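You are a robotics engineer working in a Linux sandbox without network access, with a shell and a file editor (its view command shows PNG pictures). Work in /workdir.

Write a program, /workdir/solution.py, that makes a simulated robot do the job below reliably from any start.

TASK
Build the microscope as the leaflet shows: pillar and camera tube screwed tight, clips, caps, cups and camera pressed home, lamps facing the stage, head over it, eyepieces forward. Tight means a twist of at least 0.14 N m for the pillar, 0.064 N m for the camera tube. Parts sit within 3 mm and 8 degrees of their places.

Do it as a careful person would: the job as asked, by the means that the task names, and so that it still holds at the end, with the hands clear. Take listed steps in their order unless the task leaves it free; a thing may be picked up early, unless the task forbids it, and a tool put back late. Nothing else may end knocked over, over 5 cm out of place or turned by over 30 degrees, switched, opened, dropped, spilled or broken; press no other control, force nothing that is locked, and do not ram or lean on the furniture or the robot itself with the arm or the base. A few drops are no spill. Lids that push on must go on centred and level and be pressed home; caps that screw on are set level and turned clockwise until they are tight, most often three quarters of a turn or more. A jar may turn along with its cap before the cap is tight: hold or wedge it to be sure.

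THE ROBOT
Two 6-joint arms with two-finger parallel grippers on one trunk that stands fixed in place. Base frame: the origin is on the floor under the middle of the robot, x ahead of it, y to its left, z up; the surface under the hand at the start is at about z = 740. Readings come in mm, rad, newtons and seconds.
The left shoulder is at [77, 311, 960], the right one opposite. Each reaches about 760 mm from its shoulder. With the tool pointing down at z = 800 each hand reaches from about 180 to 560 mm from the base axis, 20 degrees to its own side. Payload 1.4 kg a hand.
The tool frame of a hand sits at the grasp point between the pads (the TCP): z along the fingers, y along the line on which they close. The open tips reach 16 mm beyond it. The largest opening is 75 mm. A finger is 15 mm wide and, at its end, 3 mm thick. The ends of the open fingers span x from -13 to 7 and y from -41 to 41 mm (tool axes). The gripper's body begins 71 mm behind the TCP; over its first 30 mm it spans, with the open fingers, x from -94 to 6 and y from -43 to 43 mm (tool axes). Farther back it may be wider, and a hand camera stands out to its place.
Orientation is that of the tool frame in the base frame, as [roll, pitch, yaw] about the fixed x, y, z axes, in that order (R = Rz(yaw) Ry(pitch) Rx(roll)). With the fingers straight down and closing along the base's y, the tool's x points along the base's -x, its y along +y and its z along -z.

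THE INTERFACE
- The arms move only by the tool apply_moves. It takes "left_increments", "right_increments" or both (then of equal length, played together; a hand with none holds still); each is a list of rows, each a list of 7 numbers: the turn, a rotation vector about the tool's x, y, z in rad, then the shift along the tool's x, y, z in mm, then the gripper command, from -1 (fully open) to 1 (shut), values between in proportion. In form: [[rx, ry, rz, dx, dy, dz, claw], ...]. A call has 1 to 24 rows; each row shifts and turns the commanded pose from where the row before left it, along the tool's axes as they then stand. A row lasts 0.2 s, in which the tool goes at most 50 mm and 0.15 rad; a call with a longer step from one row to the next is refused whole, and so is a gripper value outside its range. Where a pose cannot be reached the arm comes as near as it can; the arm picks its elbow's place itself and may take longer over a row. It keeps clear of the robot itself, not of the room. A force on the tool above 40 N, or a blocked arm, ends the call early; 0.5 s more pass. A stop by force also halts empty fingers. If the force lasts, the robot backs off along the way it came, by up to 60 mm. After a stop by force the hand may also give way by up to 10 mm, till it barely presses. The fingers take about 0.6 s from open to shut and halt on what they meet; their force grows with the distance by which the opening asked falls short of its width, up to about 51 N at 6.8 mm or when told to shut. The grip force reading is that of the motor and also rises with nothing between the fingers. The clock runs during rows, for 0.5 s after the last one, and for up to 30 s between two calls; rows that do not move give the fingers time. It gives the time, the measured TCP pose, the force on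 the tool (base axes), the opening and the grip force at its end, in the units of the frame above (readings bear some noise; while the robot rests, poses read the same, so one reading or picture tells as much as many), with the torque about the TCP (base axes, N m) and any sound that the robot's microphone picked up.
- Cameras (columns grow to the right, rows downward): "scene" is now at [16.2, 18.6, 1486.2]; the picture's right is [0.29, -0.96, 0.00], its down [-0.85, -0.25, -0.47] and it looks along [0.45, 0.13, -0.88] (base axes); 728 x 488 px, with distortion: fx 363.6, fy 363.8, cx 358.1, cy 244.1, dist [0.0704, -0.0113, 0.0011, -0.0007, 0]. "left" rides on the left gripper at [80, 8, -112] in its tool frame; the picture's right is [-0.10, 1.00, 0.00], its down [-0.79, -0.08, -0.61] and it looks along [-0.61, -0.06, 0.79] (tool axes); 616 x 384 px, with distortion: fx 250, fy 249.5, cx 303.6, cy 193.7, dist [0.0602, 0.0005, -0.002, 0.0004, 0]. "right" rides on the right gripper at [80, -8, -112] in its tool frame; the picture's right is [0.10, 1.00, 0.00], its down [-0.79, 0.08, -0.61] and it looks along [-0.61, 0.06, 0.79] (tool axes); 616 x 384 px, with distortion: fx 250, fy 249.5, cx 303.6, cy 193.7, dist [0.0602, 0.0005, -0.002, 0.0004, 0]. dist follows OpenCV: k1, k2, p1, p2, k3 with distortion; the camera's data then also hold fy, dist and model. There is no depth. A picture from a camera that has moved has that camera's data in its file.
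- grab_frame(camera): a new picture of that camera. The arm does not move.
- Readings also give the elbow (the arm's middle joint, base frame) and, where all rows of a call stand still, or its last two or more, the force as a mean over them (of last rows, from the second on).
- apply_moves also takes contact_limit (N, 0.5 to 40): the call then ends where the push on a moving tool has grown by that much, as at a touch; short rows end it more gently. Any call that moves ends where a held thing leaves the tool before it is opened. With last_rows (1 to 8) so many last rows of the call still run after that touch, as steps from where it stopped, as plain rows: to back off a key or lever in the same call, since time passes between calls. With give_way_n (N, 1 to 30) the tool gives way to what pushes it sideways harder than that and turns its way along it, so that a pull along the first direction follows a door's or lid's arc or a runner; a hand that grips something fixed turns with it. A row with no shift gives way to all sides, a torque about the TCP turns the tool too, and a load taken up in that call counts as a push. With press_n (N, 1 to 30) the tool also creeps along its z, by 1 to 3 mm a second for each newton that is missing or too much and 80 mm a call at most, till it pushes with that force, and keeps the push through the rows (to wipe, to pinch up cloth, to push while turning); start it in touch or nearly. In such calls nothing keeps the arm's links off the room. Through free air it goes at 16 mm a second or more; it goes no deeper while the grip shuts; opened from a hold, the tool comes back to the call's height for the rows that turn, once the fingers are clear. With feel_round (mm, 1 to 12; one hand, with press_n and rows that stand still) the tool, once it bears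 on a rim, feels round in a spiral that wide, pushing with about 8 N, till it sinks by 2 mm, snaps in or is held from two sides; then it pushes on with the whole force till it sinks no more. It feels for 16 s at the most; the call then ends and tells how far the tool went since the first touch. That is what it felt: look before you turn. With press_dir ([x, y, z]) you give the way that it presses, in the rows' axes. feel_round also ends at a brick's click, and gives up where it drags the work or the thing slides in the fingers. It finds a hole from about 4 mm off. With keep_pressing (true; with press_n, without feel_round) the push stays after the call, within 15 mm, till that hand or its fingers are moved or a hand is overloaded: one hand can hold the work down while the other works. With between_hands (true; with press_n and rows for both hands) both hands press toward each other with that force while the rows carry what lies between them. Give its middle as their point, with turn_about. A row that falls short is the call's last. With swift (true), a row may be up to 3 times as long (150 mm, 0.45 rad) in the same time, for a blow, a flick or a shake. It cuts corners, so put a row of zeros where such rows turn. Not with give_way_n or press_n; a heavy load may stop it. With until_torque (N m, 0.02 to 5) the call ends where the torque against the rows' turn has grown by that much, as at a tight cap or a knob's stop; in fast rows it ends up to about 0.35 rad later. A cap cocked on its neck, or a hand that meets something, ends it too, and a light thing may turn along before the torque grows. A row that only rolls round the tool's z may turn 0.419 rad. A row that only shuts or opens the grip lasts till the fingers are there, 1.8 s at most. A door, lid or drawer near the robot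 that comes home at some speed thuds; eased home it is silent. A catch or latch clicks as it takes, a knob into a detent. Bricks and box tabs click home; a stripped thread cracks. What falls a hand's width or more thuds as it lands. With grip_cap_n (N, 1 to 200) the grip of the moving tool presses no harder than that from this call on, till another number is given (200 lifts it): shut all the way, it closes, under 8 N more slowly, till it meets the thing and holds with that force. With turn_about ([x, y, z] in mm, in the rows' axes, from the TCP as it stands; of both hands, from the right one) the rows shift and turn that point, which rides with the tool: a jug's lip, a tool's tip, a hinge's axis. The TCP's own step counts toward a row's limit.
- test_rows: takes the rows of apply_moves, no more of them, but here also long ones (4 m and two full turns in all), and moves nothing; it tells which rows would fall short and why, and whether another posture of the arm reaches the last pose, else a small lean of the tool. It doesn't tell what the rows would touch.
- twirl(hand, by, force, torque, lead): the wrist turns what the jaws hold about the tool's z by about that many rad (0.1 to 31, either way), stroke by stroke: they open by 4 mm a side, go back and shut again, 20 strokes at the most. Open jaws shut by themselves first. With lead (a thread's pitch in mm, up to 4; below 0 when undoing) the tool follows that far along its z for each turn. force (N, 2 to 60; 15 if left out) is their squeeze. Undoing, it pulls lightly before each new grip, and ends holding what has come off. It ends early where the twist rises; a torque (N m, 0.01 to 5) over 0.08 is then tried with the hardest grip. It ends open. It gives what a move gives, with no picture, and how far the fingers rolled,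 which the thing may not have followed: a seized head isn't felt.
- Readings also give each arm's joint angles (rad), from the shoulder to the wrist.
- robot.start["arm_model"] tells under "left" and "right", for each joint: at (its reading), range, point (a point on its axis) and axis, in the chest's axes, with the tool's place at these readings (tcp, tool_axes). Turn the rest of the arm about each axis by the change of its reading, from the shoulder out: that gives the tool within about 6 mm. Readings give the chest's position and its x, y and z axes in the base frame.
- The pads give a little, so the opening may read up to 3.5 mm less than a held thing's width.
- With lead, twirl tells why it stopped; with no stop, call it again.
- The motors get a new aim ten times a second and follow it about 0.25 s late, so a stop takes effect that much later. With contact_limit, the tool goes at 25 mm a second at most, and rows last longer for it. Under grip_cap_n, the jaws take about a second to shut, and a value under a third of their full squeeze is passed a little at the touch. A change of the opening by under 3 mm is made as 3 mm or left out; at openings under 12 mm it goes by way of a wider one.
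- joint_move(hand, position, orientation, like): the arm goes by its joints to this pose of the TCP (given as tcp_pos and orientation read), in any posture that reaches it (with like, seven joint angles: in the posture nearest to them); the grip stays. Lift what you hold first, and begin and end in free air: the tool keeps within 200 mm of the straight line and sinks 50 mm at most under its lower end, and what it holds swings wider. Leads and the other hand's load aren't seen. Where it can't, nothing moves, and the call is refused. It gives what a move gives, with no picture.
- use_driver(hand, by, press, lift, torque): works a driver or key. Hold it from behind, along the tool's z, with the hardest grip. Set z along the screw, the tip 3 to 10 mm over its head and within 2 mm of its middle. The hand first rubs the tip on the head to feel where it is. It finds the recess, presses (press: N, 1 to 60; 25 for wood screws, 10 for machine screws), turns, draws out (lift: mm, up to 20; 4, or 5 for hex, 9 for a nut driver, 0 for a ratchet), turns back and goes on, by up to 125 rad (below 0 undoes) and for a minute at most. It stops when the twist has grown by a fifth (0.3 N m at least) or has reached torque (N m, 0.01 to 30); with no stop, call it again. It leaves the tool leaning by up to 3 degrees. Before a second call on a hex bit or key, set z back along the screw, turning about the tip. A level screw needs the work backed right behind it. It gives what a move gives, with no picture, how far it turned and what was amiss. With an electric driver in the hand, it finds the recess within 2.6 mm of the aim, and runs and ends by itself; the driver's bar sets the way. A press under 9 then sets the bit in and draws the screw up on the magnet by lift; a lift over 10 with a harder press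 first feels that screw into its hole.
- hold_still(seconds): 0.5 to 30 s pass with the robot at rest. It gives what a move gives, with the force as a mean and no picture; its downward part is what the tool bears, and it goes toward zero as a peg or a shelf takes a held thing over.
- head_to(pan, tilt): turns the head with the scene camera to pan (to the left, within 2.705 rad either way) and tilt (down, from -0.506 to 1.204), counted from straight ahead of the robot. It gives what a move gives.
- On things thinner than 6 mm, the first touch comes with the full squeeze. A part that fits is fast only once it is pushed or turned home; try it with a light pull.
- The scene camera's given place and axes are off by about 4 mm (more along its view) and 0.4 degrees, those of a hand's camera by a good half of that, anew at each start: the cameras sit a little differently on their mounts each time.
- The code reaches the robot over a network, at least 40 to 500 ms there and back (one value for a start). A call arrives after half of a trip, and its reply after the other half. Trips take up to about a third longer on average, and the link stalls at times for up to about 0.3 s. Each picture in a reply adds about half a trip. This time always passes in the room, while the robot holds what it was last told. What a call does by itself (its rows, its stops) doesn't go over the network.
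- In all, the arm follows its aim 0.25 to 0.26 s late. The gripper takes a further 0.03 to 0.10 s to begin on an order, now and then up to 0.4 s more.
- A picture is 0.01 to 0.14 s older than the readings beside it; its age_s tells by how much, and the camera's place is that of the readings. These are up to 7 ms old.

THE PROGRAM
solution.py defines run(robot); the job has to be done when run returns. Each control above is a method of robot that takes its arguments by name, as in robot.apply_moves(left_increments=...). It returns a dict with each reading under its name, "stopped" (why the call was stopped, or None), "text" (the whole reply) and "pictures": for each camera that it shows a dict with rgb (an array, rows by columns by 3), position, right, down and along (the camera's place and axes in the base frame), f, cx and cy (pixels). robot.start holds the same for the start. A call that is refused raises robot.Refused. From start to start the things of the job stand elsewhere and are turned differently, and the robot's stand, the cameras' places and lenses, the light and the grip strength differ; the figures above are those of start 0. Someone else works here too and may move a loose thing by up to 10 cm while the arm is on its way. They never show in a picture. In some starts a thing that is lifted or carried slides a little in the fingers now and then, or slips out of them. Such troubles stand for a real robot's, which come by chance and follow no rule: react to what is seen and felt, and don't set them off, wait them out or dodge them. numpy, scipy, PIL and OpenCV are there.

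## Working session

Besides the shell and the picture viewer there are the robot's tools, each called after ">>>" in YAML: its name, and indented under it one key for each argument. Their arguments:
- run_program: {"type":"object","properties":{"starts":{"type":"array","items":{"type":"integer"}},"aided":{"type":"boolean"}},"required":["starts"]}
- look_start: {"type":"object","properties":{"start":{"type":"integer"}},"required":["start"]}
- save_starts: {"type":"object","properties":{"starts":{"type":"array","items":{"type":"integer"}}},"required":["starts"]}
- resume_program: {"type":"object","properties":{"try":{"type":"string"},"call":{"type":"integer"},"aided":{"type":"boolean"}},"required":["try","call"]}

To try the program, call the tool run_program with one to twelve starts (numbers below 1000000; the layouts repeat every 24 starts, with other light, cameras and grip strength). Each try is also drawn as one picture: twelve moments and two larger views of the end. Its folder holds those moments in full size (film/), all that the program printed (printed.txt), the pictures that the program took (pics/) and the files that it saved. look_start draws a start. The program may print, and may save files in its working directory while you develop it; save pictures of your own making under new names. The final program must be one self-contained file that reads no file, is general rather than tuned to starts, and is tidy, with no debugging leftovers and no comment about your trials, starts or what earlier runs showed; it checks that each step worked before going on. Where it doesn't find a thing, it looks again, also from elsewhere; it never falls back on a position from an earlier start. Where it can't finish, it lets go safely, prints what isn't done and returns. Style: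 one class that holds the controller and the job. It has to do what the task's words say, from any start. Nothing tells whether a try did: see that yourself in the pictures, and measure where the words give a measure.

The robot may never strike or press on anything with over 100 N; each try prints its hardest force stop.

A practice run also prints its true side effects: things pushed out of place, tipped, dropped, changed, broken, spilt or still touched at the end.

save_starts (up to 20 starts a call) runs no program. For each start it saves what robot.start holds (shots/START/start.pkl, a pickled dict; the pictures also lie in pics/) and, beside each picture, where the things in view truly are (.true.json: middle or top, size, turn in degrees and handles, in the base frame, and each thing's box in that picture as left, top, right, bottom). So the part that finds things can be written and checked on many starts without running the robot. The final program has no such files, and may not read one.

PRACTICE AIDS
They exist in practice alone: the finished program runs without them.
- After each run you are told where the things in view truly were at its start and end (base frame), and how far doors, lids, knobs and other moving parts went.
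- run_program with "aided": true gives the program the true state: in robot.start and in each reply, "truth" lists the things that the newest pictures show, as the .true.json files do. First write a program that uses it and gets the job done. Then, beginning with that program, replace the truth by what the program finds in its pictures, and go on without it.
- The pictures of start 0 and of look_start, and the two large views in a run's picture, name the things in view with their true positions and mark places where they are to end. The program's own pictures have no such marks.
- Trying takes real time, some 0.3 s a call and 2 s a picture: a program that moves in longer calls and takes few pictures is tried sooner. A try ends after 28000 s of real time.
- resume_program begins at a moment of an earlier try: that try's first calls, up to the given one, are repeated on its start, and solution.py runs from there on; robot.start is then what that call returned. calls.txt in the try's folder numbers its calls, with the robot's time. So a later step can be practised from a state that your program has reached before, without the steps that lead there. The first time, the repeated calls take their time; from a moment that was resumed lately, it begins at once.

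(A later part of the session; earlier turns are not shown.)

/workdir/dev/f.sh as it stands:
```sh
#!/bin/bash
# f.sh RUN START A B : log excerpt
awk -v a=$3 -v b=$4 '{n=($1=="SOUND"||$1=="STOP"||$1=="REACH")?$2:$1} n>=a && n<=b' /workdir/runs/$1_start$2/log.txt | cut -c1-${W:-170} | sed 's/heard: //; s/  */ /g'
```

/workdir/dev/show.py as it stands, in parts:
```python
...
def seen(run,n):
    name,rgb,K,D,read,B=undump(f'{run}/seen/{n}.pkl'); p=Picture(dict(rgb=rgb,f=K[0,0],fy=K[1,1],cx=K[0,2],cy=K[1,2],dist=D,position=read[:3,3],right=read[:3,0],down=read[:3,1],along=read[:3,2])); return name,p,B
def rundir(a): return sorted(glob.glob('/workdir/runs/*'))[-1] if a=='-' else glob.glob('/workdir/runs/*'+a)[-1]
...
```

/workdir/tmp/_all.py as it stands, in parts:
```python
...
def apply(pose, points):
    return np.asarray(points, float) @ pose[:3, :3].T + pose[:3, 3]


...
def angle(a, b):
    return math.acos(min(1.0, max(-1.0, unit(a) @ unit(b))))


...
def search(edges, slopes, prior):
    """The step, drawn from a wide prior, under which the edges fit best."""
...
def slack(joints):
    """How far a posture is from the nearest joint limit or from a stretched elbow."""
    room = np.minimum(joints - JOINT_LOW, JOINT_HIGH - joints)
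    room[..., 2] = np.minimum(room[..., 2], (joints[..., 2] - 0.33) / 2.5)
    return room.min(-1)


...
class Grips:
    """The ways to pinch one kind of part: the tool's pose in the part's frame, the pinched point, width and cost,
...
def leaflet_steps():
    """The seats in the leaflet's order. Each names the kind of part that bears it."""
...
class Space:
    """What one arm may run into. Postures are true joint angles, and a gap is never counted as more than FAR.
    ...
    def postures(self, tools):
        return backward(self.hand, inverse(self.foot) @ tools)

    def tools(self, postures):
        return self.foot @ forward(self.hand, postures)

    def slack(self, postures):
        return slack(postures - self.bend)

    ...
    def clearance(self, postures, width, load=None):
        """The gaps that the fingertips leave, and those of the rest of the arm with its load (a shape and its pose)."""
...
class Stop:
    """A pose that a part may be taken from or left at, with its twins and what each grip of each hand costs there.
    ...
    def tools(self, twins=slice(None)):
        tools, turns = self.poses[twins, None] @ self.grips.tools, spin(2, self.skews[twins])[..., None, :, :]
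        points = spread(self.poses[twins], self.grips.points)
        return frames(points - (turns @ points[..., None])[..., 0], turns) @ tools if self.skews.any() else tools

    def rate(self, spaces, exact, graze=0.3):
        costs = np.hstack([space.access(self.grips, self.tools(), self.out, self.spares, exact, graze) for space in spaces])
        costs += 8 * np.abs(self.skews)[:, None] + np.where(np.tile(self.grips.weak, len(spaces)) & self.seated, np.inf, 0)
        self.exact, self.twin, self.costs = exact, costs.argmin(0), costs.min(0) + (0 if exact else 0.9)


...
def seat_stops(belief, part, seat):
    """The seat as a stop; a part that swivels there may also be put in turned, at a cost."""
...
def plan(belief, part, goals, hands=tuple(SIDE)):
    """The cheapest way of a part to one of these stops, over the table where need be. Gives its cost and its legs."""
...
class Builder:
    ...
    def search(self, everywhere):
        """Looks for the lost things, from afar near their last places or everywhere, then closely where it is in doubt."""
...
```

View /workdir/tmp/m1.png

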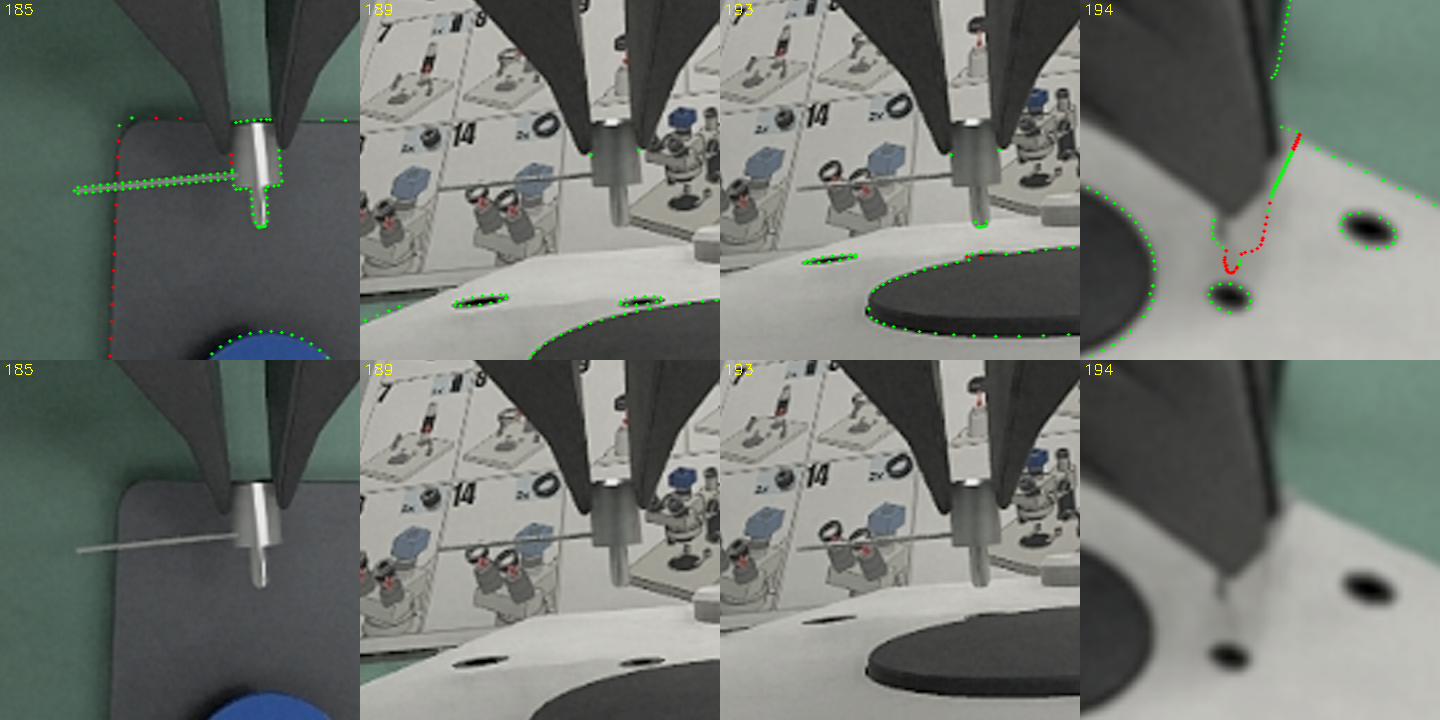

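View /workdir/tmp/m.png

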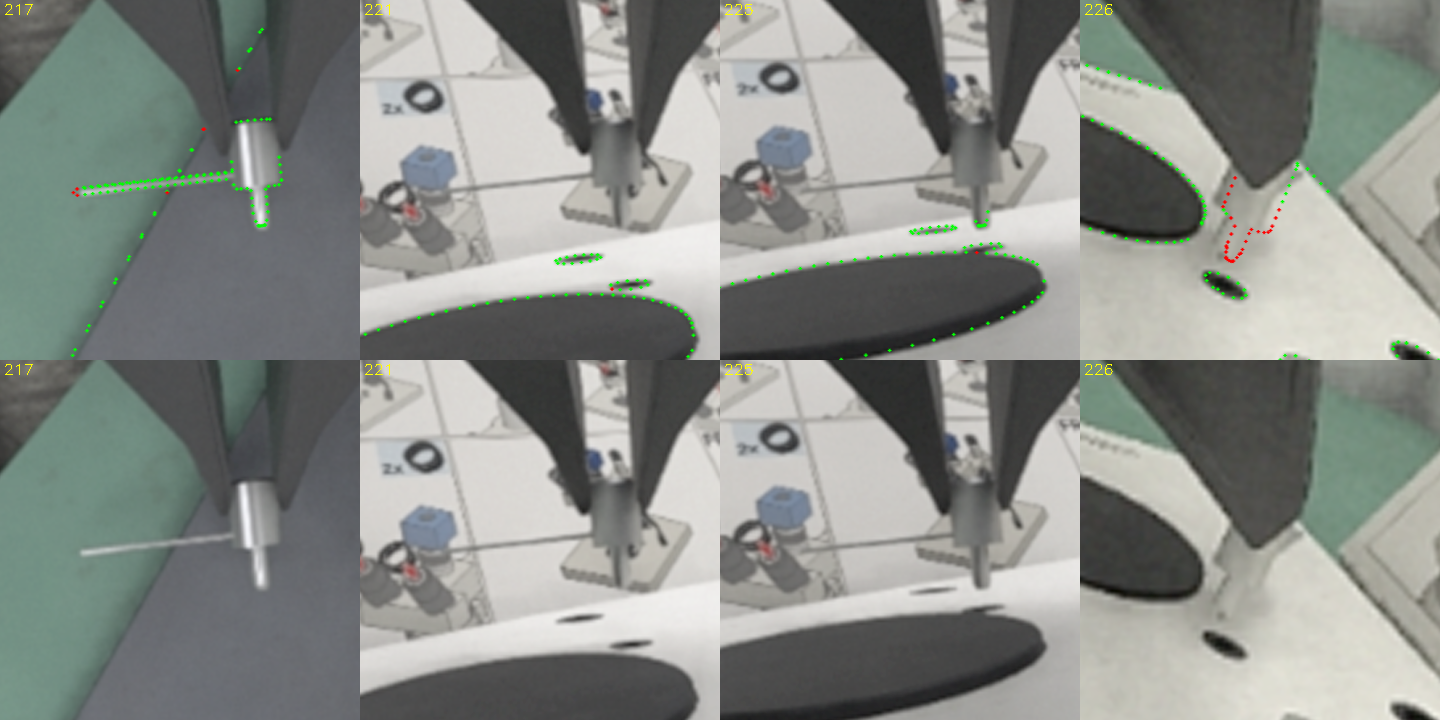

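```bash
cd /workdir/dev; for d in ../runs/036_start*; do echo -n "$(basename $d) "; grep "SAVED" $d/log.txt | tail -1 | cut -c1-90 | tr '\n' ' '; ls $d/seen | wc -l; done; grep -n -A22 "^def darkness" ../src/i_finder.py; ./f.sh 038 120 150 262
```

```text
036_start0 1955 == SAVED lamp clock 3745 cpu 445 real 4646 415
036_start1 1634 == SAVED clip clock 3104 cpu 647 real 4349 339
036_start12 1886 == SAVED head clock 3523 cpu 353 real 4171 392
036_start13 2124 == SAVED head clock 3809 cpu 284 real 4513 428
036_start16 1696 == SAVED cup clock 3307 cpu 301 real 4107 355
036_start17 1472 == SAVED cup clock 3223 cpu 267 real 3808 334
036_start18 1519 == SAVED eyepiece clock 2956 cpu 270 real 3635 399
036_start2 1660 == SAVED head clock 3110 cpu 251 real 3729 352
036_start3 1934 == SAVED clip clock 3763 cpu 563 real 4772 406
036_start6 2057 == SAVED head clock 3786 cpu 285 real 4788 425
036_start7 1949 == SAVED clip clock 3518 cpu 344 real 4384 391
036_start8 2271 == SAVED clip clock 4049 cpu 387 real 4761 481
334:def darkness(belief, name, picture, clip, socket):
335-    """How many times darker than the deck round it a picture shows the socket at this pose, were a clip not there.
336-    It is 0 where other things hide the socket."""
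337-    scene, camera = belief.scene(), belief.camera(name, picture)[0]
338-    del scene[belief.things.index(clip)]
339-    spots = apply(inverse(camera) @ socket, np.vstack([radius * spin(2, YAWS[::6]) @ X for radius in (1, 2.2, 7.5)]))
340-    pixels = picture.project(spots)
341-    seen = (cast(scene, camera, unit(spots))[0] > np.linalg.norm(spots, axis=1) - 3) & picture.contains(pixels, 3) & (spots[:, 2] > 20)
342-    grey = picture.sample(pixels[None]).mean(-1).ravel()
343-    return np.quantile(grey[60:], 0.15) / (np.quantile(grey[:60], 0.8) + 5) if seen.mean() > 0.95 else 0.0
344-
345-
346-POST, YAWS = Shape(rod((0, 0, 0), (0, 0, 14.2), 5.8, METAL)), np.arange(-90, 90) * 2 * DEG
347-
348-
349-def blade_merits(belief, name, picture, clip):
350-    """How plainly a picture shows the two edges of a seated clip's blade at each of YAWS.
351-
352-    Only those stretches count that lie against one plain face of the stage."""
353-    scene, camera = belief.scene(), belief.camera(name, picture)[0]
354-    scene[belief.things.index(clip)] = POST, belief.pose(clip)
355-    stage = inverse(camera) @ belief.pose(clip.holder)
356-    level = stage @ frame(clip.pose[:3, 3] + 3.2 * Z)
151 nudged (4.47 0.77)
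154 nudged (4.04 0.82)
157 nudged (2.10 1.51)
160 confirm plate 0.87 [0.1 0.3 0. ] tilt 0.16 yaw 0.00 ~[0. 0. 0.] t0/0 y-91.0 z760.0
163 bedded [-0.3 0. 0.2] 0.74 ~[-0.9 -0.4 -0. ] t1/0 y-89.0 z761.0
163 == DONE plate 
163 == SAVED plate clock 346 cpu 51 real 496
163 plan clip 11.73 ((left 22.63) (left 60.00))
166 review scene (0.71)
167 review left (0.73) ~[-1.8 1.4 -1. ] t92/90 y124.0 z745.0
172 review left (0.72) ~[-1.8 1.4 -1. ] t92/90 y124.0 z745.0
179 STRAINED (1.00 23.00 -0.00 -67.00 0.00 0.00)
185 grasp clip [4.0 0.6 0.9|-0.0 -0.6 -0.1] 9.70 10.80
187 review left (0.74) ~[-1.2 2.1 -0.9] t92/91 y-44.0 z769.0
187 held 0.74 9.70
191 review scene (None)
192 review left (0.71) ~[-1.4 -2. -0.8] t90/89 y33.0 z767.0
192 held 0.71 9.70
198 down [-1.8 0.3 0.2|0.3 0.7 -0.1]
201 review left (0.59) ~[-1. -0.8 -0.8] t90/90 y-1.0 z745.0
201 plan clip 11.05 ((left 2.45) (left 59.99))
204 review scene (None)
205 review left (0.54) ~[-1.4 -0.8 -0.9] t90/90 y-1.0 z745.0
207 review left (0.55) ~[-1.5 -0.7 -0.9] t90/90 y-1.0 z745.0
216 grasp clip [0.0 -0.2 -0.5|-0.2 0.1 -0.2] 9.70 10.80
218 review left (0.57) ~[-1.4 -1.1 -2. ] t90/89 y179.0 z773.0
218 held 0.57 9.70
221 review scene (None)
222 review left (0.51) ~[-2.2 -1.7 -1.7] t91/90 y180.0 z768.0
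222 held 0.51 9.70
227 down [-2.6 1.6 1.3|0.8 1.0 -0.2]
230 review left (0.54) ~[-1.6 -0.1 -0.7] t90/90 y-5.0 z745.0
230 plan clip 10.96 ((left 2.45) (left 59.99))
233 review scene (None)
234 review left (0.57) ~[-1.6 -0.2 -0.7] t90/90 y-5.0 z745.0
236 review left (0.54) ~[-1.7 -0.2 -0.7] t90/90 y-5.0 z745.0
244 grasp clip [-0.1 0.1 -0.1|0.5 0.6 -0.1] 9.40 10.80
246 MOVED clip 0.28 0.54 [0.7 -1.7 9.2|-4.3 -36.7 -1.1]
246 review left (0.62) ~[-1.8 -1.9 -2. ] t88/89 y172.0 z778.0
246 held 0.62 9.40
250 review scene (0.61)
251 review left (0.64) ~[-0.8 0.2 -1.9] t88/89 y-62.0 z779.0
251 held 0.64 9.40
254 down [-2.1 1.8 -0.4|0.4 0.6 0.3]
257 review left (0.49) ~[-1.1 -3.8 10.1] t88/90 y119.0 z745.0
257 MOVED clip 0.48 0.50 [-0.4 -1.5 -2.8|16.0 -13.7 2.0]
257 TROUBLE the clip could not be laid down flat
259 SEARCH False (clip)
```

```bash
cd /workdir; sed -n 150,349p src/h_space.py
```

```text
    def rate(self, spaces, exact, graze=0.3):
        costs = np.hstack([space.access(self.grips, self.tools(), self.out, self.spares, exact, graze) for space in spaces])
        costs += 8 * np.abs(self.skews)[:, None] + np.where(np.tile(self.grips.weak, len(spaces)) & self.seated, np.inf, 0)
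        self.exact, self.twin, self.costs = exact, costs.argmin(0), costs.min(0) + (0 if exact else 0.9)


class Leg:
    """One hand takes a part at one stop and leaves it at the next. The tool's pose as it comes (take), once the part
    has lined up (grip) and the pinched point count from the part, whose pose is this one at first and goal at last."""

    def __init__(self, hand, grip, pose, start, twin, end, end_twin):
        grips, own = start.grips, inverse(pose) @ start.poses[twin]
        self.hand, self.start, self.end, self.width, self.spare = hand, start, end, grips.widths[grip], start.spares[twin, grip]
        self.take, self.grip = inverse(pose) @ start.tools([twin])[0, grip], own @ grips.tools[grip]
        self.point, self.goal = apply(own, grips.points[grip]), end.poses[end_twin] @ inverse(own)


def free_spots(belief, part, clear):
    """Places on the mat with the most room round them, spread over what the arms reach and away from points to keep clear."""
    low, high = belief.mat
    grid = np.mgrid[max(low[0] + 45, 240):600:20, low[1] + 60:high[1] - 60:20].reshape(2, -1).T
    room = np.full(len(grid), 140.0)
    for thing in belief.things:
        if thing is not part:
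            room = np.minimum(room, cdist(grid, apply(belief.pose(thing), thing.shape.cloud[::3])[:, :2]).min(1))
    for point in clear:
        room[np.linalg.norm(grid - point[:2], axis=1) < 150] = 0
    room -= np.hypot(*(part.shape.high - part.shape.middle)[:2]) if part.kind not in ("lamp", "clip") else part.shape.radius
    room = np.minimum(room, np.minimum(high[1] - grid[:, 1], 200) - 70)
    spots = []
    for wish in ((380, 0), (300, 0), (460, 0), (380, 130), (380, -130), (400, 300), (400, -300), (300, 200), (300, -200)):
        merit = np.where(room > 10, np.minimum(room, 70) - 0.3 * np.linalg.norm(grid - wish, axis=1), -np.inf)
        for spot in spots:
            merit[np.linalg.norm(grid - spot, axis=1) < 45] = -np.inf
        if np.isfinite(merit.max()):
            spots.append(grid[merit.argmax()])
    return spots


def table_stops(belief, part, clear=()):
    """The ways to lay a part on free places of the mat: as is usual for it, or as it lies now."""
    ups, now = RESTS[part.kind], resting(part.kind, belief.pose(part)[2, :3])[2, :3]
    if all(abs(now[2] - up[2]) > 0.3 if part.kind in ROUND else angle(now, resting(part.kind, up)[2, :3]) > 0.5 for up in ups):
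        ups = ups + [now]
    return [Stop(part.kind, twins(part.kind, resting(part.kind, up, spot, yaw)), 25 * Z, 2.0)
            for spot in free_spots(belief, part, clear) for up in ups
            for yaw in np.arange(1 if part.kind in ROUND and up is Z else 12) * 4 * STEP]


def last_resorts(belief, part):
    """Ways to leave a held part just over the mat that suit the grip as it is; the lower it then lies the better."""
    stops, spots = [], free_spots(belief, part, ())
    for tilt in np.arange(-3, 3) * 12 * DEG:
        tool = frame(axes=spin(1, math.pi + tilt))
        pose = tool @ part.pose
        pose = shifted(pose, -apply(pose, part.shape.centre) * [1, 1, 0])
        low = min(apply(pose, part.shape.cloud)[:, 2].min(), (apply(tool, BALLS[:, :3])[:, 2] - PADDED[:len(BALLS)]).min())
        poses = [frames([*spot, TABLE - low], spin(2, np.arange(12) * 4 * STEP)) @ pose for spot in spots]
        stops += [Stop(part.kind, there, 25 * Z, 0.5 * (apply(pose, part.shape.centre)[2] - low)) for there in poses]
    return stops


def seat_stops(belief, part, seat):
    """The seat as a stop; a part that swivels there may also be put in turned, at a cost."""
    pose = belief.pose(seat.parent) @ seat.pose @ frame(seat.drop * Z)
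    out = pose[:3, 2] * (seat.entry + 12)
    if seat.kind not in SWIVELS:
        return [Stop(seat.kind, about_z(pose, np.arange(24) * 2 * STEP) if seat.kind in ROUND else twins(seat.kind, pose), out, 0, True)]
    stops, space = [], Space(belief, "left", [part, seat.parent], True)
    for yaw in np.arange(-11, 13) * 2 * STEP:
        sweep = about_z(pose, np.linspace(0, yaw, int(abs(yaw) / STEP) + 1))
        above = SHAPES[seat.kind].sparse[SHAPES[seat.kind].sparse[:, 2] > 1]
        gaps = space.gap(spread(sweep, above), 0).min(1)
        if gaps.min() >= min(gaps[0] - 0.3, 3):
            stops.append(Stop(seat.kind, sweep[-1:], out, 1.5 + abs(yaw) if yaw else 0, True))
    return stops


def plan(belief, part, goals, hands=tuple(SIDE)):
    """The cheapest way of a part to one of these stops, over the table where need be. Gives its cost and its legs."""
    kind, count = part.kind, len(Grips.of(part.kind).tools)
    spaces, pose = [Space(belief, hand, [part], True) for hand in hands], belief.pose(part)
    stops, best = [None] + goals, (np.inf, [])
    for stop in stops[1:]:
        stop.rate(spaces, False)
    for by_table, skewed in ((False, False), (True, False), (True, True)):
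        if skewed or not by_table:
            skews = np.arange(-4, 5) * 10 * DEG if skewed and not (kind in ROUND and abs(pose[2, 2]) > 0.7) else (0,)
            stops[0] = Stop(kind, twins(kind, pose), Z * (45 if kind == "head" else 25), skews=skews)
            stops[0].rate([Space(belief, hand, (), True) for hand in hands] if skewed else spaces, True, 1.2)
        else:
            for stop in table_stops(belief, part):
                stop.rate(spaces, False)
                stops.append(stop)
        while True:
            costs, fees = np.array([stop.costs for stop in stops]), np.array([stop.cost for stop in stops])
            final = np.array([stop in goals for stop in stops])
            total, trails = np.where(np.arange(len(stops)) == 0, 0, np.inf), [[] for _ in stops]
            for _ in range(4 if by_table else 1):
                holding = np.where(final, np.inf, total)[:, None] + costs
                reached = holding.min(0) + costs + fees[:, None]
                trails = [trails[holding[:, grip].argmin()] + [(holding[:, grip].argmin(), grip, i)]
                          if reached[i, grip] < total[i] else trails[i] for i, grip in enumerate(reached.argmin(1))]
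                total = np.minimum(total, reached.min(1))
            end = np.where(final, total, np.inf).argmin()
            unsure = [stops[i] for _, _, i in trails[end] if not stops[i].exact]
            if not unsure:
                break
            unsure[-1].rate(spaces, True)
        if final[end] and total[end] < best[0]:
            best = total[end], [Leg(hands[grip // count], grip % count, stops[a].poses[0] if a else pose, stops[a], stops[a].twin[grip],
                                    stops[b], stops[b].twin[grip]) for a, grip, b in trails[end]]
        if best[0] < (12 if by_table else 6):
            break
    return best


def neighbours(belief, part):
    """The loose parts within a gripper's width of a part, nearest first; those within a finger's; those in its way up."""
    gaps, upon, pose = {}, [], belief.pose(part)
    for thing in belief.of(*HANDLES):
        if thing is not part and thing.holder is None and not thing.lost:
            cloud = apply(thing.pose, thing.shape.cloud)
            gaps[thing] = part.shape.distance(apply(inverse(pose), cloud)).min()
            if gaps[thing] < 20 and any(part.shape.distance(apply(inverse(pose), cloud - h * Z)).min() < min(gaps[thing], 0) - 1
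                                        for h in range(2, 22, 2)):
                upon.append(thing)
    return *(sorted((thing for thing in gaps if gaps[thing] < most), key=gaps.get) for most in (100, 18)), upon


def best_goal(belief, part, stops):
    """The cost, the stop and the pose at which a held part is best left, with the grip as it truly is."""
    space, tool = Space(belief, part.holder), inverse(part.pose)
    grip = SimpleNamespace(costs=np.zeros(1), widths=np.array([belief.width[part.holder] + 1]))
    best = (np.inf, None, None)
    for stop in stops:
        poses = stop.poses
        if part.kind in ROUND and len(poses) == 2:
            poses = about_z(poses[0], np.arange(48) * STEP)
            poses = poses[np.abs((poses @ tool)[:, 2, 1]) < 0.3]
        if len(poses):
            costs = space.access(grip, (poses @ tool)[:, None], stop.out, 7, graze=1.8)[:, 0] + stop.cost
            if costs.min() < best[0]:
                best = costs.min(), stop, poses[costs.argmin()]
    return best


def swung(belief, part, turns):
    """The move in the room of a seated part that turns by one angle about its own axis and by another with its bearer."""
    move = np.eye(4)
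    for thing, turn in zip((part, part.holder), turns):
        move = turned(move, turn * belief.pose(thing)[:3, 2], belief.pose(thing)[:3, 3])
    return move


def best_stroke(belief, part, turns):
    """The grip that best turns a seated part and its bearer by these angles, or by as much of them as one stroke can.

    Gives a leg and the share of the angles that the stroke does; or None."""
    pose, grips, count = belief.pose(part), Grips.of(part.kind), max(math.ceil(np.abs(turns * [1, 2]).max() / STEP - 1e-6), 1)
    if part.kind in ROUND:
        starts = about_z(pose, np.arange(48) * math.copysign(STEP, turns[0]))
        cases, rows = [(starts, [part])], (np.arange(48)[:, None] + np.arange(count + 1)) % 48
    else:
        starts, rows, riders = pose[None], np.arange(count + 1)[None], [part]
        for _ in range(2):
            riders += [thing for thing in belief.things if thing.holder in riders]
        own, whole = (np.array([swung(belief, part, share * turns * way) @ pose for share in np.linspace(0, 1, count + 1)])
                      for way in ([1, 0], [1, 1]))
        cases = [(starts, [part]), (own, riders)] + [(whole, riders + [part.holder])] * bool(turns[1])
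    stop, lean, wary = Stop(part.kind, starts, np.zeros(3)), 1 + grips.tools[:, 2, 2], {"head": 6, "lamp": 2}.get(part.kind, 1)
    for spare in (14, 8):
        stop.spares[:], best = np.minimum(grips.spares, spare), (np.inf,)
        for hand in SIDE:
            costs = functools.reduce(np.maximum, (Space(belief, hand, without, True).access(
                grips, poses[:, None] @ grips.tools, np.zeros(3), stop.spares[0], wary=wary) for poses, without in cases))
            costs = np.maximum.accumulate(costs[rows], 1)[:, 1:] + 2 * lean + 2.5 * count / np.arange(1, count + 1)[:, None]
            best = min(best, (costs.min(), hand, *np.unravel_index(costs.argmin(), costs.shape)))
        if len(best) > 1:
            _, hand, twin, length, grip = best
            return Leg(hand, grip, pose, stop, twin, stop, twin), (length + 1) / count
    return None


def best_stamp(belief, part, hands=tuple(SIDE)):
    """The hand and the tool's pose, in a seated part's frame, that bring both fingertips to bear on its top; or None."""
    height, width = TOPS[part.kind]
    tilts = np.repeat(np.arange(-8, 6) * STEP, 24)
    axes = spin(2, np.tile(np.arange(24) * 2 * STEP, 14)) @ spin(1, math.pi + tilts)
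    corners = np.column_stack([np.clip(2.2 - 80 * tilts, -7, 7.5), 0 * tilts, 16.2 + 0 * tilts])
    tools = frames(height * Z - (axes @ corners[..., None])[..., 0], axes)
    stamps = SimpleNamespace(widths=np.full(len(tools), width), costs=2 * tilts ** 2)
    pose = belief.pose(part)
    spots = frames([(0, 0, 0), *(45 * way + 4 * Z for way in (X, Y, -X, -Y) if part.kind == "plate")], np.eye(3))
    costs = np.array([Space(belief, hand, [part], True).access(stamps, pose @ spots[:, None] @ tools, 12 * pose[:3, 2], 0).max(0)
                      for hand in hands])
    which, best = np.unravel_index(costs.argmin(), costs.shape)
    return (hands[which], tools[best]) if np.isfinite(costs.min()) else None
```

```bash
cd /workdir; sed -n 1,149p src/h_space.py; cat dev/t60.py
```

```text
# ---------------------------------------------------------------- free room, and the ways through it

FAR = 30.0
OTHER = {"left": "right", "right": "left"}
PARK = np.array([0, -0.7, 1.6, 0.3, 0, 0])
SIGHT = np.linspace([18, 0, -15], [70, 0, -115], 9)
PADDED = RADII + np.concatenate([np.clip((10 - BALLS[:, 2]) * 0.04, 0, 6), np.full(len(RADII) - len(BALLS), 10)])


class Space:
    """What one arm may run into. Postures are true joint angles, and a gap is never counted as more than FAR.

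    For plans, the other arm is taken to be parked."""

    def __init__(self, belief, hand, without=(), parked=False):
        self.hand, self.foot, self.mat, self.floor, self.failed = hand, belief.foot(hand), belief.mat, belief.floor, belief.failed
        self.bend = belief.bend(hand, belief.read[hand])
        self.solids = [(thing.shape, belief.pose(thing)) for thing in belief.things
                       if thing not in without and thing.holder != hand]
        self.solids += [(BENCH, frame([0, self.mat[0, 1], TABLE])), (TRUNK, np.eye(4))]
        other = OTHER[hand]
        self.other = apply(belief.foot(other), balls(other, PARK if parked else belief.posture(other), belief.width[other]))

    def postures(self, tools):
        return backward(self.hand, inverse(self.foot) @ tools)

    def tools(self, postures):
        return self.foot @ forward(self.hand, postures)

    def slack(self, postures):
        return slack(postures - self.bend)

    def gap(self, points, radii, solids=None):
        """The least gap between the surroundings and each row of balls."""
        gaps = np.minimum(points[..., 2] - self.floor, (self.mat[1] + 8 - points[..., :2]).min(-1)) - radii
        shape, gaps, points = gaps.shape, gaps.ravel(), points.reshape(-1, 3)
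        radii = np.broadcast_to(radii, shape).ravel()
        low, high = points.min(0) - radii.max() - FAR, points.max(0) + radii.max() + FAR
        for solid, pose in self.solids if solids is None else solids:
            middle, reach = apply(pose, solid.middle), np.abs(pose[:3, :3]) @ (solid.high - solid.middle)
            if (middle + reach > low).all() and (middle - reach < high).all():
                near = np.flatnonzero(points[:, 2] - radii < middle[2] + reach[2] + FAR)
                near = near[(np.abs(points[near] - middle) - reach).max(1) < radii[near] + FAR]
                gaps[near] = np.minimum(gaps[near], solid.distance((points[near] - pose[:3, 3]) @ pose[:3, :3]) - radii[near])
        near = np.flatnonzero(SIDE[self.hand] * points[:, 1] - radii < (SIDE[self.hand] * self.other[:, 1] + RADII).max() + FAR)
        if len(near):
            big = RADII > 12
            apart = cdist(points[near], self.other[big]) - RADII[big] - 15
            gaps[near] = np.minimum(gaps[near], apart.min(1) - radii[near])
        return np.minimum(gaps.reshape(shape), FAR)

    def clearance(self, postures, width, load=None):
        """The gaps that the fingertips leave, and those of the rest of the arm with its load (a shape and its pose)."""
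        gaps = self.gap(apply(self.foot, balls(self.hand, postures, width)), PADDED)
        tips = np.flatnonzero(BALLS[:, 2] > -10)
        rest = np.delete(gaps, tips, -1).min(-1)
        if load is not None:
            rest = np.minimum(rest, self.gap(spread(self.tools(postures) @ load[1], load[0].sparse), 2).min(-1))
        return gaps[..., tips].min(-1), rest

    def passable(self, start, end, width, load, margin, grace=0):
        """Whether the joints may go straight from one posture to another. Near the ends the margin shrinks to the gap
        that there is, which may then stay for a stretch of grace."""
        ends = self.tools(np.linspace(start, end, 6))
        far = np.linalg.norm(np.diff(ends[:, :3, 3], axis=0), axis=1).sum() + 150 * np.abs(end - start)[3:].max()
        share = np.linspace(0, 1, int(far / 20) + 3)
        gaps = np.minimum(*self.clearance(start + share[:, None] * (end - start), width, load))
        needed = gaps[[0, -1], None] + 0.1 * np.maximum(far * np.array([share, 1 - share]) - grace, 0)
        return (gaps >= np.minimum(margin, needed.min(0) - 1)).all()

    def route(self, start, end, width, load=None):
        """Postures that lead from one posture to another, or None."""
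        if self.passable(start, end, width, load, 20):
            return [end]
        random, ends = np.random.default_rng(1), self.tools(np.array([start, end]))
        steps = (unit(random.normal(0, 1, (2, 14, 3)) + Z - ends[:, None, :3, 2]) * random.uniform(30, 150, (2, 14, 1)))
        steps[:, :3], steps[:, 3:5] = np.outer([40, 80, 140], [-0.3, 0, 1]), -ends[:, None, :3, 2] * [[40], [90]]
        near = self.postures(frames(ends[:, None, :3, 3] + steps, ends[:, None, :3, :3])).reshape(-1, 6)
        share = random.uniform(0, 1, (300, 1))
        vias = start + share * (end - start)
        vias += random.uniform(0, 0.8, (300, 1)) * (PARK - vias) * [0.3, 1, 1, 1, 0.5, 0] + random.normal(0, 0.2, (300, 6))
        vias = np.vstack([near[self.slack(near) > 0.05], vias[self.slack(vias) > 0.1]])
        nodes = np.vstack([start, end, vias[np.minimum(*self.clearance(vias, width, load)) > 12][:90]])
        lengths = cdist(nodes * [3, 3, 2, 1, 1, 0.5], nodes * [3, 3, 2, 1, 1, 0.5]) + 0.3
        for margin, grace in ((20, 0), (9, 0), (9, 35)):
            graph, checked = lengths.copy(), set()
            for _ in range(250):
                cost, before = dijkstra(graph, indices=1, return_predecessors=True)
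                if not np.isfinite(cost[0]):
                    break
                path = [0]
                while path[-1] != 1:
                    path.append(before[path[-1]])
                for a, b in zip(path, path[1:]):
                    if (a, b) not in checked and not self.passable(nodes[a], nodes[b], width, load, margin, grace):
                        graph[a, b] = graph[b, a] = np.inf
                        break
                    checked.add((a, b))
                else:
                    return list(nodes[path[1:]])
        return None

    def access(self, grips, tools, out, spare, exact=True, graze=0.3, wary=1):
        """What it costs to take or leave a part at each row of tool poses, one for each of its grips, when the part
        leaves along out, the fingers open by spare and the margins round the gripper may be cut into by graze.
        Narrow gaps count wary times."""
        costs, open_ = np.full(tools.shape[:2], np.inf), tools[..., 2, 2] < 0.2
        tools, which = tools[open_], np.nonzero(open_)[1]
        widths = np.broadcast_to(np.minimum(grips.widths + spare, 75), open_.shape)[open_]
        stages = np.stack([tools, tools @ frame(-35 * Z), frames(tools[:, :3, 3] + out, tools[:, :3, :3])], 1)
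        postures = self.postures(stages)
        room = self.slack(postures).min(1)
        cost = np.where(room > 0.045 - 0.02 * graze, grips.costs[which] + 0.12 / np.maximum(room, 0.01), np.inf)
        cost += 3 * np.maximum(1.15 - postures[:, 0, 2], 0)
        for failed in self.failed:
            cost += 3 * np.maximum(1 - np.linalg.norm((tools - failed) * [1, 1, 1, 0.02], axis=(1, 2)), 0)
        good = np.flatnonzero(np.isfinite(cost))
        if len(good):
            low = (spread(tools[good], BALLS[:, :3])[..., 2] - PADDED[:len(BALLS)]).min(1)
            cost[good[low < TABLE - graze]] = np.inf
        for stage in range(3 if exact else 0):
            good = np.flatnonzero(np.isfinite(cost))
            if len(good):
                tips, rest = self.clearance(postures[good, stage], widths[good])
                squeeze = 1.5 * wary / (np.maximum(rest, -0.8) + 1.5) + 1 / (np.maximum(tips, -0.5) + 1.5)
                cost[good] += np.where((tips > -graze) & (rest > 0.5 - 2 * graze), squeeze * (1 if stage == 0 else 0.4), np.inf)
        good = np.flatnonzero(np.isfinite(cost) & exact)
        if len(good):
            caught = self.clearance(postures[good, 0], grips.widths[which[good]])[1]
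            cost[good] += np.where(caught > 0.5 - 2 * graze, 0.3 * np.maximum(2 - caught, 0), np.inf)
            cost[good] += np.clip(-self.gap(spread(tools[good], SIGHT), 8, self.solids[:-2]).min(1) / 6, 0, 1.5)
        costs[open_] = cost
        return costs


class Stop:
    """A pose that a part may be taken from or left at, with its twins and what each grip of each hand costs there.

    With skews, the fingers may come at the part turned by so much about the vertical; it swings in as they shut."""

    def __init__(self, kind, poses, out, cost=0.0, seated=False, skews=(0,)):
        self.grips, self.out, self.cost, self.seated, self.exact = Grips.of(kind), out, cost, seated, False
        self.poses, self.skews = np.repeat(poses, len(skews), 0), np.tile(skews, len(poses))
        self.spares = np.minimum(self.grips.spares, 7 if seated else 14) + 30 * np.abs(self.skews)[:, None]

    def tools(self, twins=slice(None)):
        tools, turns = self.poses[twins, None] @ self.grips.tools, spin(2, self.skews[twins])[..., None, :, :]
        points = spread(self.poses[twins], self.grips.points)
        return frames(points - (turns @ points[..., None])[..., 0], turns) @ tools if self.skews.any() else tools
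from show import *
def state(st,k=0):
    run=rundir(st); ns=sorted(int(os.path.basename(f)[6:-4]) for f in glob.glob(run+'/state_*.pkl')); return undump(f'{run}/state_{ns[k]}.pkl')[1]
if __name__=='__main__':
  d=state('035_start4'); B=d['belief']; base=B.of('base')[0]; print(base.pose[:3,3])
  for seat in leaflet_steps()[3]:
    seat.parent=base; part=B.of('lamp')[0]; spaces=[Space(B,h,[part],True) for h in SIDE]; print('seat',(B.pose(base)@seat.pose)[:3,3]); g=Grips.of('lamp'); N=len(g.tools)
    for stop in seat_stops(B,part,seat):
        stop.rate(spaces,False); c0=stop.costs.min(); stop.rate(spaces,True); i=stop.costs.argmin()
        y=rotvec(inverse(B.pose(base)@seat.pose)@stop.poses[0])[2]/DEG
        print('%4.0f %.1f %.1f n%d %s'%(y,c0,stop.costs.min(),np.isfinite(stop.costs).sum(),'LR'[i//N]),g.points[i%N],'%.0f'%(angle((stop.poses[0]@g.tools[i%N])[:3,2],-Z)/DEG),end=' | ')
    print()
  d=state('035_start19'); B=d['belief']; print([(t.pose[:3,3].round(),t.pose[2,:3].round(2)) for t in B.of('clip')],B.mat)
  T=pickle.load(open(rundir('035_start19')+'/truth.pkl','rb')); print({(tuple(x['centre']),x['tilt']) for k in sorted(T)[:25] for x in T[k] if 'clip' in x['name']})
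```

```bash
cd /workdir/dev; cat > t82.py <<'EOF'
from show import *
import time
run=rundir('038_start120')
for n in (160,201,230):
    _,_,B=seen(run,n); seat=leaflet_steps()[2][0]; seat.parent=B.of('base')[0]
    for part in B.of('clip'):
        t=time.time(); cost,legs=plan(B,part,seat_stops(B,part,seat))
        print(n,'%.1f'%cost,part.pose[:3,3].round(),part.pose[:3,:3].round(2).tolist(),'%.1fs'%(time.time()-t))
        for l in legs: print('    ',l.hand,l.point.round(1),l.width,'goal',l.goal[:3,3].round(),l.goal[:3,:3].round(2).tolist(),'tilt',round(angle((l.goal@l.grip)[:3,2],-Z)/DEG),'cost',l.start.costs.min().round(1))
        if len(legs)==2 and n==230:
            g=Grips.of('clip'); l=legs[1]; i=np.argmin([np.abs(t-l.grip).sum() for t in g.tools]); print('grip',i,g.tools[i].round(2).tolist(),g.costs[i])
            for pose in (legs[0].goal,part.pose):
                s=Stop('clip',pose[None],25*Z); sp=[Space(B,h,[part],True) for h in SIDE]; s.rate(sp,True,1.2); tool=pose@g.tools[i]
                print(s.costs[i],(apply(tool,BALLS[:,:3])[:,2]-PADDED[:len(BALLS)]).min()-TABLE, sp[0].clearance(sp[0].postures(tool),20), sp[0].slack(sp[0].postures(tool)))
EOF
python t82.py
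```

```text
160 14.2 [231. 582. 745.] [[-0.0, 0.06, 1.0], [0.05, -1.0, 0.06], [1.0, 0.05, -0.0]] 16.0s
     left [ -0. -13.   3.] 1.0 goal [462. 298. 745.] [[0.02, -0.5, -0.87], [-0.04, 0.87, -0.5], [1.0, 0.04, -0.0]] tilt 35 cost 1.7
     left [-0.  0. 13.] 10.8 goal [476. 154. 762.] [[0.27, -0.96, 0.0], [0.96, 0.27, -0.0], [0.0, 0.0, 1.0]] tilt 45 cost 1.6
160 11.7 [422. 397. 745.] [[-0.01, 0.56, 0.83], [0.06, -0.83, 0.56], [1.0, 0.06, -0.03]] 8.8s
     left [0. 0. 9.] 10.8 goal [291. 205. 745.] [[0.04, -1.0, -0.0], [-0.0, -0.0, -1.0], [1.0, 0.04, 0.0]] tilt 23 cost 0.9
     left [ 0. -0. 17.] 10.8 goal [476. 154. 762.] [[-0.97, 0.25, 0.0], [-0.25, -0.97, -0.0], [0.0, -0.0, 1.0]] tilt 60 cost 0.4
201 14.3 [231. 582. 745.] [[-0.0, 0.06, 1.0], [0.05, -1.0, 0.06], [1.0, 0.05, -0.0]] 17.1s
     left [  0. -13.   3.] 1.0 goal [462. 298. 745.] [[0.02, -0.5, -0.87], [-0.04, 0.87, -0.5], [1.0, 0.04, -0.0]] tilt 35 cost 1.7
     left [-0.  0. 13.] 10.8 goal [476. 154. 762.] [[0.27, -0.96, 0.0], [0.96, 0.27, -0.0], [0.0, 0.0, 1.0]] tilt 45 cost 1.6
201 11.1 [286. 207. 745.] [[0.04, -1.0, 0.02], [0.0, -0.02, -1.0], [1.0, 0.04, -0.0]] 8.7s
     left [-0. -0. 12.] 10.8 goal [291. 205. 745.] [[0.04, -1.0, -0.0], [0.0, 0.0, -1.0], [1.0, 0.04, -0.0]] tilt 2 cost 0.5
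     left [ 0. -0. 17.] 10.8 goal [476. 154. 762.] [[-0.97, 0.25, 0.0], [-0.25, -0.97, -0.0], [0.0, -0.0, 1.0]] tilt 60 cost 0.4
230 14.3 [231. 582. 746.] [[-0.0, 0.06, 1.0], [0.05, -1.0, 0.06], [1.0, 0.05, -0.0]] 17.3s
     left [  0. -13.   3.] 1.0 goal [462. 298. 745.] [[0.02, -0.5, -0.87], [-0.04, 0.87, -0.5], [1.0, 0.04, -0.0]] tilt 35 cost 1.6
     left [-0.  0. 13.] 10.8 goal [476. 154. 762.] [[0.27, -0.96, 0.0], [0.96, 0.27, -0.0], [0.0, 0.0, 1.0]] tilt 45 cost 1.6
grip 3422 [[-0.71, 0.0, -0.71, 12.31], [0.0, 1.0, 0.0, 0.0], [0.71, 0.0, -0.71, 19.15], [0.0, 0.0, 0.0, 1.0]] 0.7575682388454265
1.6382034626259732 0.9827895077860376 (np.float64(0.5546111238644699), np.float64(12.529667978550833)) 0.6815749768860702
inf 1.2739352439979257 (np.float64(0.7607568666510588), np.float64(-35.87070598204332)) -0.5008848370449153
230 11.0 [287. 207. 745.] [[0.06, -0.99, -0.09], [0.0, 0.09, -1.0], [1.0, 0.06, 0.01]] 9.5s
     left [ 0. -0. 12.] 10.8 goal [291. 205. 745.] [[0.04, -1.0, -0.0], [-0.0, 0.0, -1.0], [1.0, 0.04, 0.0]] tilt 2 cost 0.4
     left [ 0. -0. 17.] 10.8 goal [476. 154. 762.] [[-0.97, 0.25, 0.0], [-0.25, -0.97, -0.0], [0.0, -0.0, 1.0]] tilt 60 cost 0.4
grip 3566 [[0.5, -0.0, -0.87, 13.08], [0.0, -1.0, 0.0, 0.0], [-0.87, -0.0, -0.5, 19.04], [0.0, 0.0, 0.0, 1.0]] 1.7172348142223157
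2.874756491361795 0.9539031287698663 (np.float64(0.5257247448480712), np.float64(4.835348207192664)) 0.6448547298224351
inf 1.2336215767679732 (np.float64(-0.05811200451883236), np.float64(-2.0103297948488605)) 0.6720272602665254
```

```bash
cd /workdir/dev; S=360 C=4 python show.py 038_start120 '218:clip' '246:clip' '251:clip' '257:clip' '218:clip!' '246:clip!' '251:clip!' '257:clip!'
```

```text
(no output)
```

View /workdir/tmp/m.png

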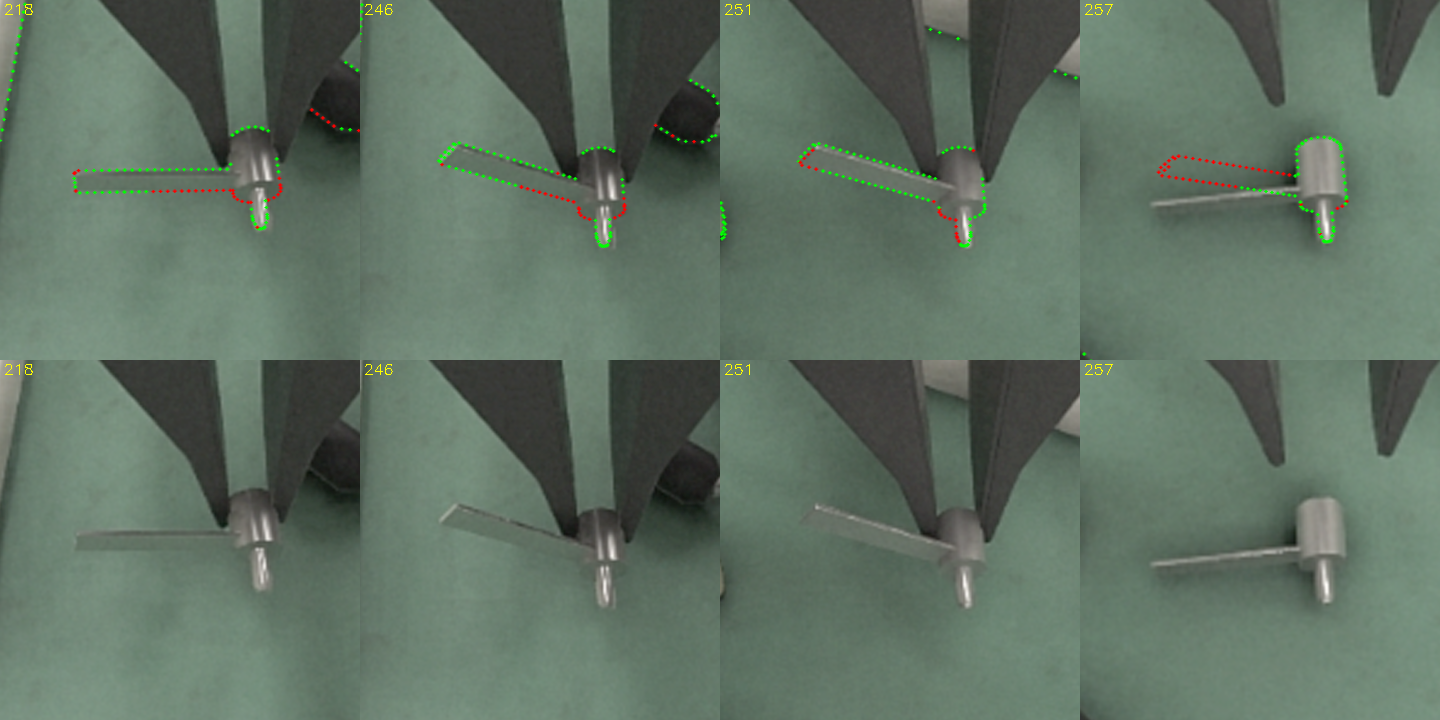

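```bash
cd /workdir/runs; cat 03[568]_start*/log.txt | grep " grasp " | python3 -c "
import sys,re,collections
import numpy as np
d=collections.defaultdict(list)
for l in sys.stdin:
    m=re.search(r'grasp (\w+) .*\] ([\d.]+) ([\d.]+)',l)
    if m: d[m[1],float(m[3])].append(float(m[2])-float(m[3]))
for k,v in sorted(d.items()):
    v=np.sort(v); print(k,len(v),np.round(v,1).tolist() if len(v)<14 else (np.round(v[:7],1).tolist(),'med',round(np.median(v),1),np.round(v[-9:],1).tolist()))
"; grep -n "^METAL\|^COLOURS\|NOTHING" ../src/b_shapes.py ../src/c_parts.py | head
```

```text
('arm', 44.4) 39 ([-2.2, -2.2, -2.2, -2.1, -2.1, -2.1, -2.1], 'med', np.float64(-1.9), [-1.7, -1.0, -0.9, -0.9, -0.9, -0.8, -0.8, -0.8, -0.7])
('arm', 64.0) 12 [-0.4, -0.4, -0.3, -0.2, -0.2, -0.2, -0.2, -0.2, -0.2, -0.1, -0.1, 0.0]
('camera', 38.0) 29 ([-38.0, -38.0, -37.4, -0.9, -0.9, -0.9, -0.9], 'med', np.float64(-0.7), [-0.6, -0.6, -0.6, -0.6, -0.6, -0.6, -0.6, -0.5, -0.5])
('cap', 26.0) 30 ([-1.5, -1.4, -1.4, -1.4, -1.3, -1.2, -1.2], 'med', np.float64(-1.2), [-1.1, -1.1, -1.0, -1.0, -1.0, -1.0, -0.9, -0.9, 0.6])
('clip', 1.0) 15 ([-1.0, -1.0, -1.0, -1.0, -1.0, -1.0, -1.0], 'med', np.float64(-1.0), [-1.0, -1.0, -1.0, -1.0, -1.0, -1.0, -1.0, -0.5, -0.2])
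('clip', 10.8) 282 ([-10.8, -10.8, -10.8, -10.8, -10.8, -10.8, -1.8], 'med', np.float64(-1.3), [-0.9, 0.3, 0.7, 0.7, 1.5, 1.8, 4.2, 4.6, 14.2])
('cup', 32.9) 51 ([-11.8, -11.5, -11.5, -11.5, -11.5, -11.5, -11.4], 'med', np.float64(-10.9), [-10.6, -10.6, -10.5, -10.5, -10.4, -10.3, -10.3, -10.1, -9.8])
('eyepiece', 29.0) 48 ([-1.5, -1.5, -1.5, -1.4, -1.4, -1.4, -1.4], 'med', np.float64(-1.2), [-1.1, -1.1, -1.1, -1.1, -1.0, -1.0, -0.9, -0.9, -0.9])
('filter', 40.0) 32 ([-40.0, -1.6, -1.6, -1.6, -1.6, -1.6, -1.5], 'med', np.float64(-1.2), [-1.1, -1.1, -1.1, -1.1, -1.1, -1.0, -1.0, -1.0, -0.9])
('head', 30.0) 9 [-0.4, -0.4, -0.3, -0.2, -0.2, -0.2, -0.2, -0.2, -0.1]
('head', 36.0) 20 ([-0.3, -0.2, -0.2, -0.1, -0.1, -0.1, -0.1], 'med', np.float64(-0.1), [0.0, 0.0, 0.0, 0.0, 0.0, 0.0, 0.0, 0.0, 0.1])
('head', 56.0) 84 ([-56.0, -0.4, -0.4, -0.3, -0.3, -0.3, -0.2], 'med', np.float64(-0.1), [0.0, 0.1, 0.1, 0.1, 0.2, 0.2, 0.2, 0.4, 1.4])
('head', 58.8) 3 [2.7, 3.3, 3.9]
('lamp', 4.8) 9 [-0.5, -0.5, -0.4, -0.4, -0.4, -0.3, -0.3, -0.2, -0.2]
('lamp', 14.6) 124 ([-1.3, -1.3, -1.3, -1.3, -1.3, -1.3, -1.3], 'med', np.float64(-1.0), [-0.8, -0.8, -0.8, -0.8, -0.8, -0.8, -0.8, -0.8, -0.8])
('lamp', 17.0) 30 ([-1.8, -1.6, -1.6, -1.6, -1.6, -1.6, -1.5], 'med', np.float64(-1.5), [-1.3, -1.3, -1.3, -1.2, -1.2, -1.2, -1.2, -1.2, -1.0])
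('pillar', 22.0) 50 ([-0.9, -0.9, -0.9, -0.9, -0.9, -0.9, -0.9], 'med', np.float64(-0.8), [-0.6, -0.6, -0.6, -0.6, -0.5, -0.5, -0.5, -0.5, -0.4])
('plate', 60.0) 36 ([-2.0, -2.0, -1.9, -1.9, -1.9, -1.8, -1.8], 'med', np.float64(-1.6), [-1.1, -1.1, -1.1, -1.1, -1.0, -1.0, -1.0, -0.9, -0.9])
('sleeve', 32.0) 28 ([-1.4, -1.4, -1.4, -1.4, -1.4, -1.4, -1.3], 'med', np.float64(-1.0), [-0.8, -0.7, -0.7, -0.7, -0.7, -0.7, -0.6, -0.6, -0.5])
('tube', 30.0) 55 ([-1.5, -1.4, -1.3, -1.3, -1.3, -1.2, -1.2], 'med', np.float64(-0.9), [-0.8, -0.8, -0.7, -0.7, 11.6, 12.9, 12.9, 13.3, 13.3])
../src/b_shapes.py:3:MAT, WHITE, BLACK, METAL, BLUE, TRAY, CREAM, HAND, NOTHING = range(9)
../src/b_shapes.py:4:COLOURS = np.array([[100, 148, 122], [210, 212, 206], [48, 49, 50], [160, 165, 162], [45, 92, 175],
../src/b_shapes.py:124:        depth, material = np.full(len(rays), np.inf), np.full(len(rays), NOTHING)
../src/c_parts.py:76:    "leaflet": Shape(solid([(x, y, z) for x, z in ((0, 0), (190, 243), (196, 240), (196, 0)) for y in (-218, 218)], NOTHING), spacing=10),
../src/c_parts.py:88:GRIPPER = Shape(block((-94, -52, -101), (6, 52, -71), NOTHING), block((-2, -64, -72), (9, 64, -59), NOTHING),
../src/c_parts.py:89:                rod((-44, 0, -100), (-44, 0, -200), 38, NOTHING), block((-10, -14, -140), (98, 14, -127), NOTHING), spacing=50)
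../src/c_parts.py:90:LINKS = [Shape(rod((0, 0, -45), (0, 0, length + 45), 52, NOTHING), spacing=50) for length in (264, 252, 74)]
../src/c_parts.py:91:BENCH = Shape(block((0, -600, 0), (1100, -45, 25), NOTHING), block((450, -600, 0), (1100, -60, 120), NOTHING), spacing=50)
../src/c_parts.py:92:TRUNK = Shape(block((-200, -405, 815), (157, 405, 897), NOTHING), rod((0, 0, 897), (0, 0, 1400), 35, NOTHING),
../src/c_parts.py:93:              *(rod((60, y, 897), (60, y, 1000), 55, NOTHING) for y in (300, -300)), spacing=50)
```

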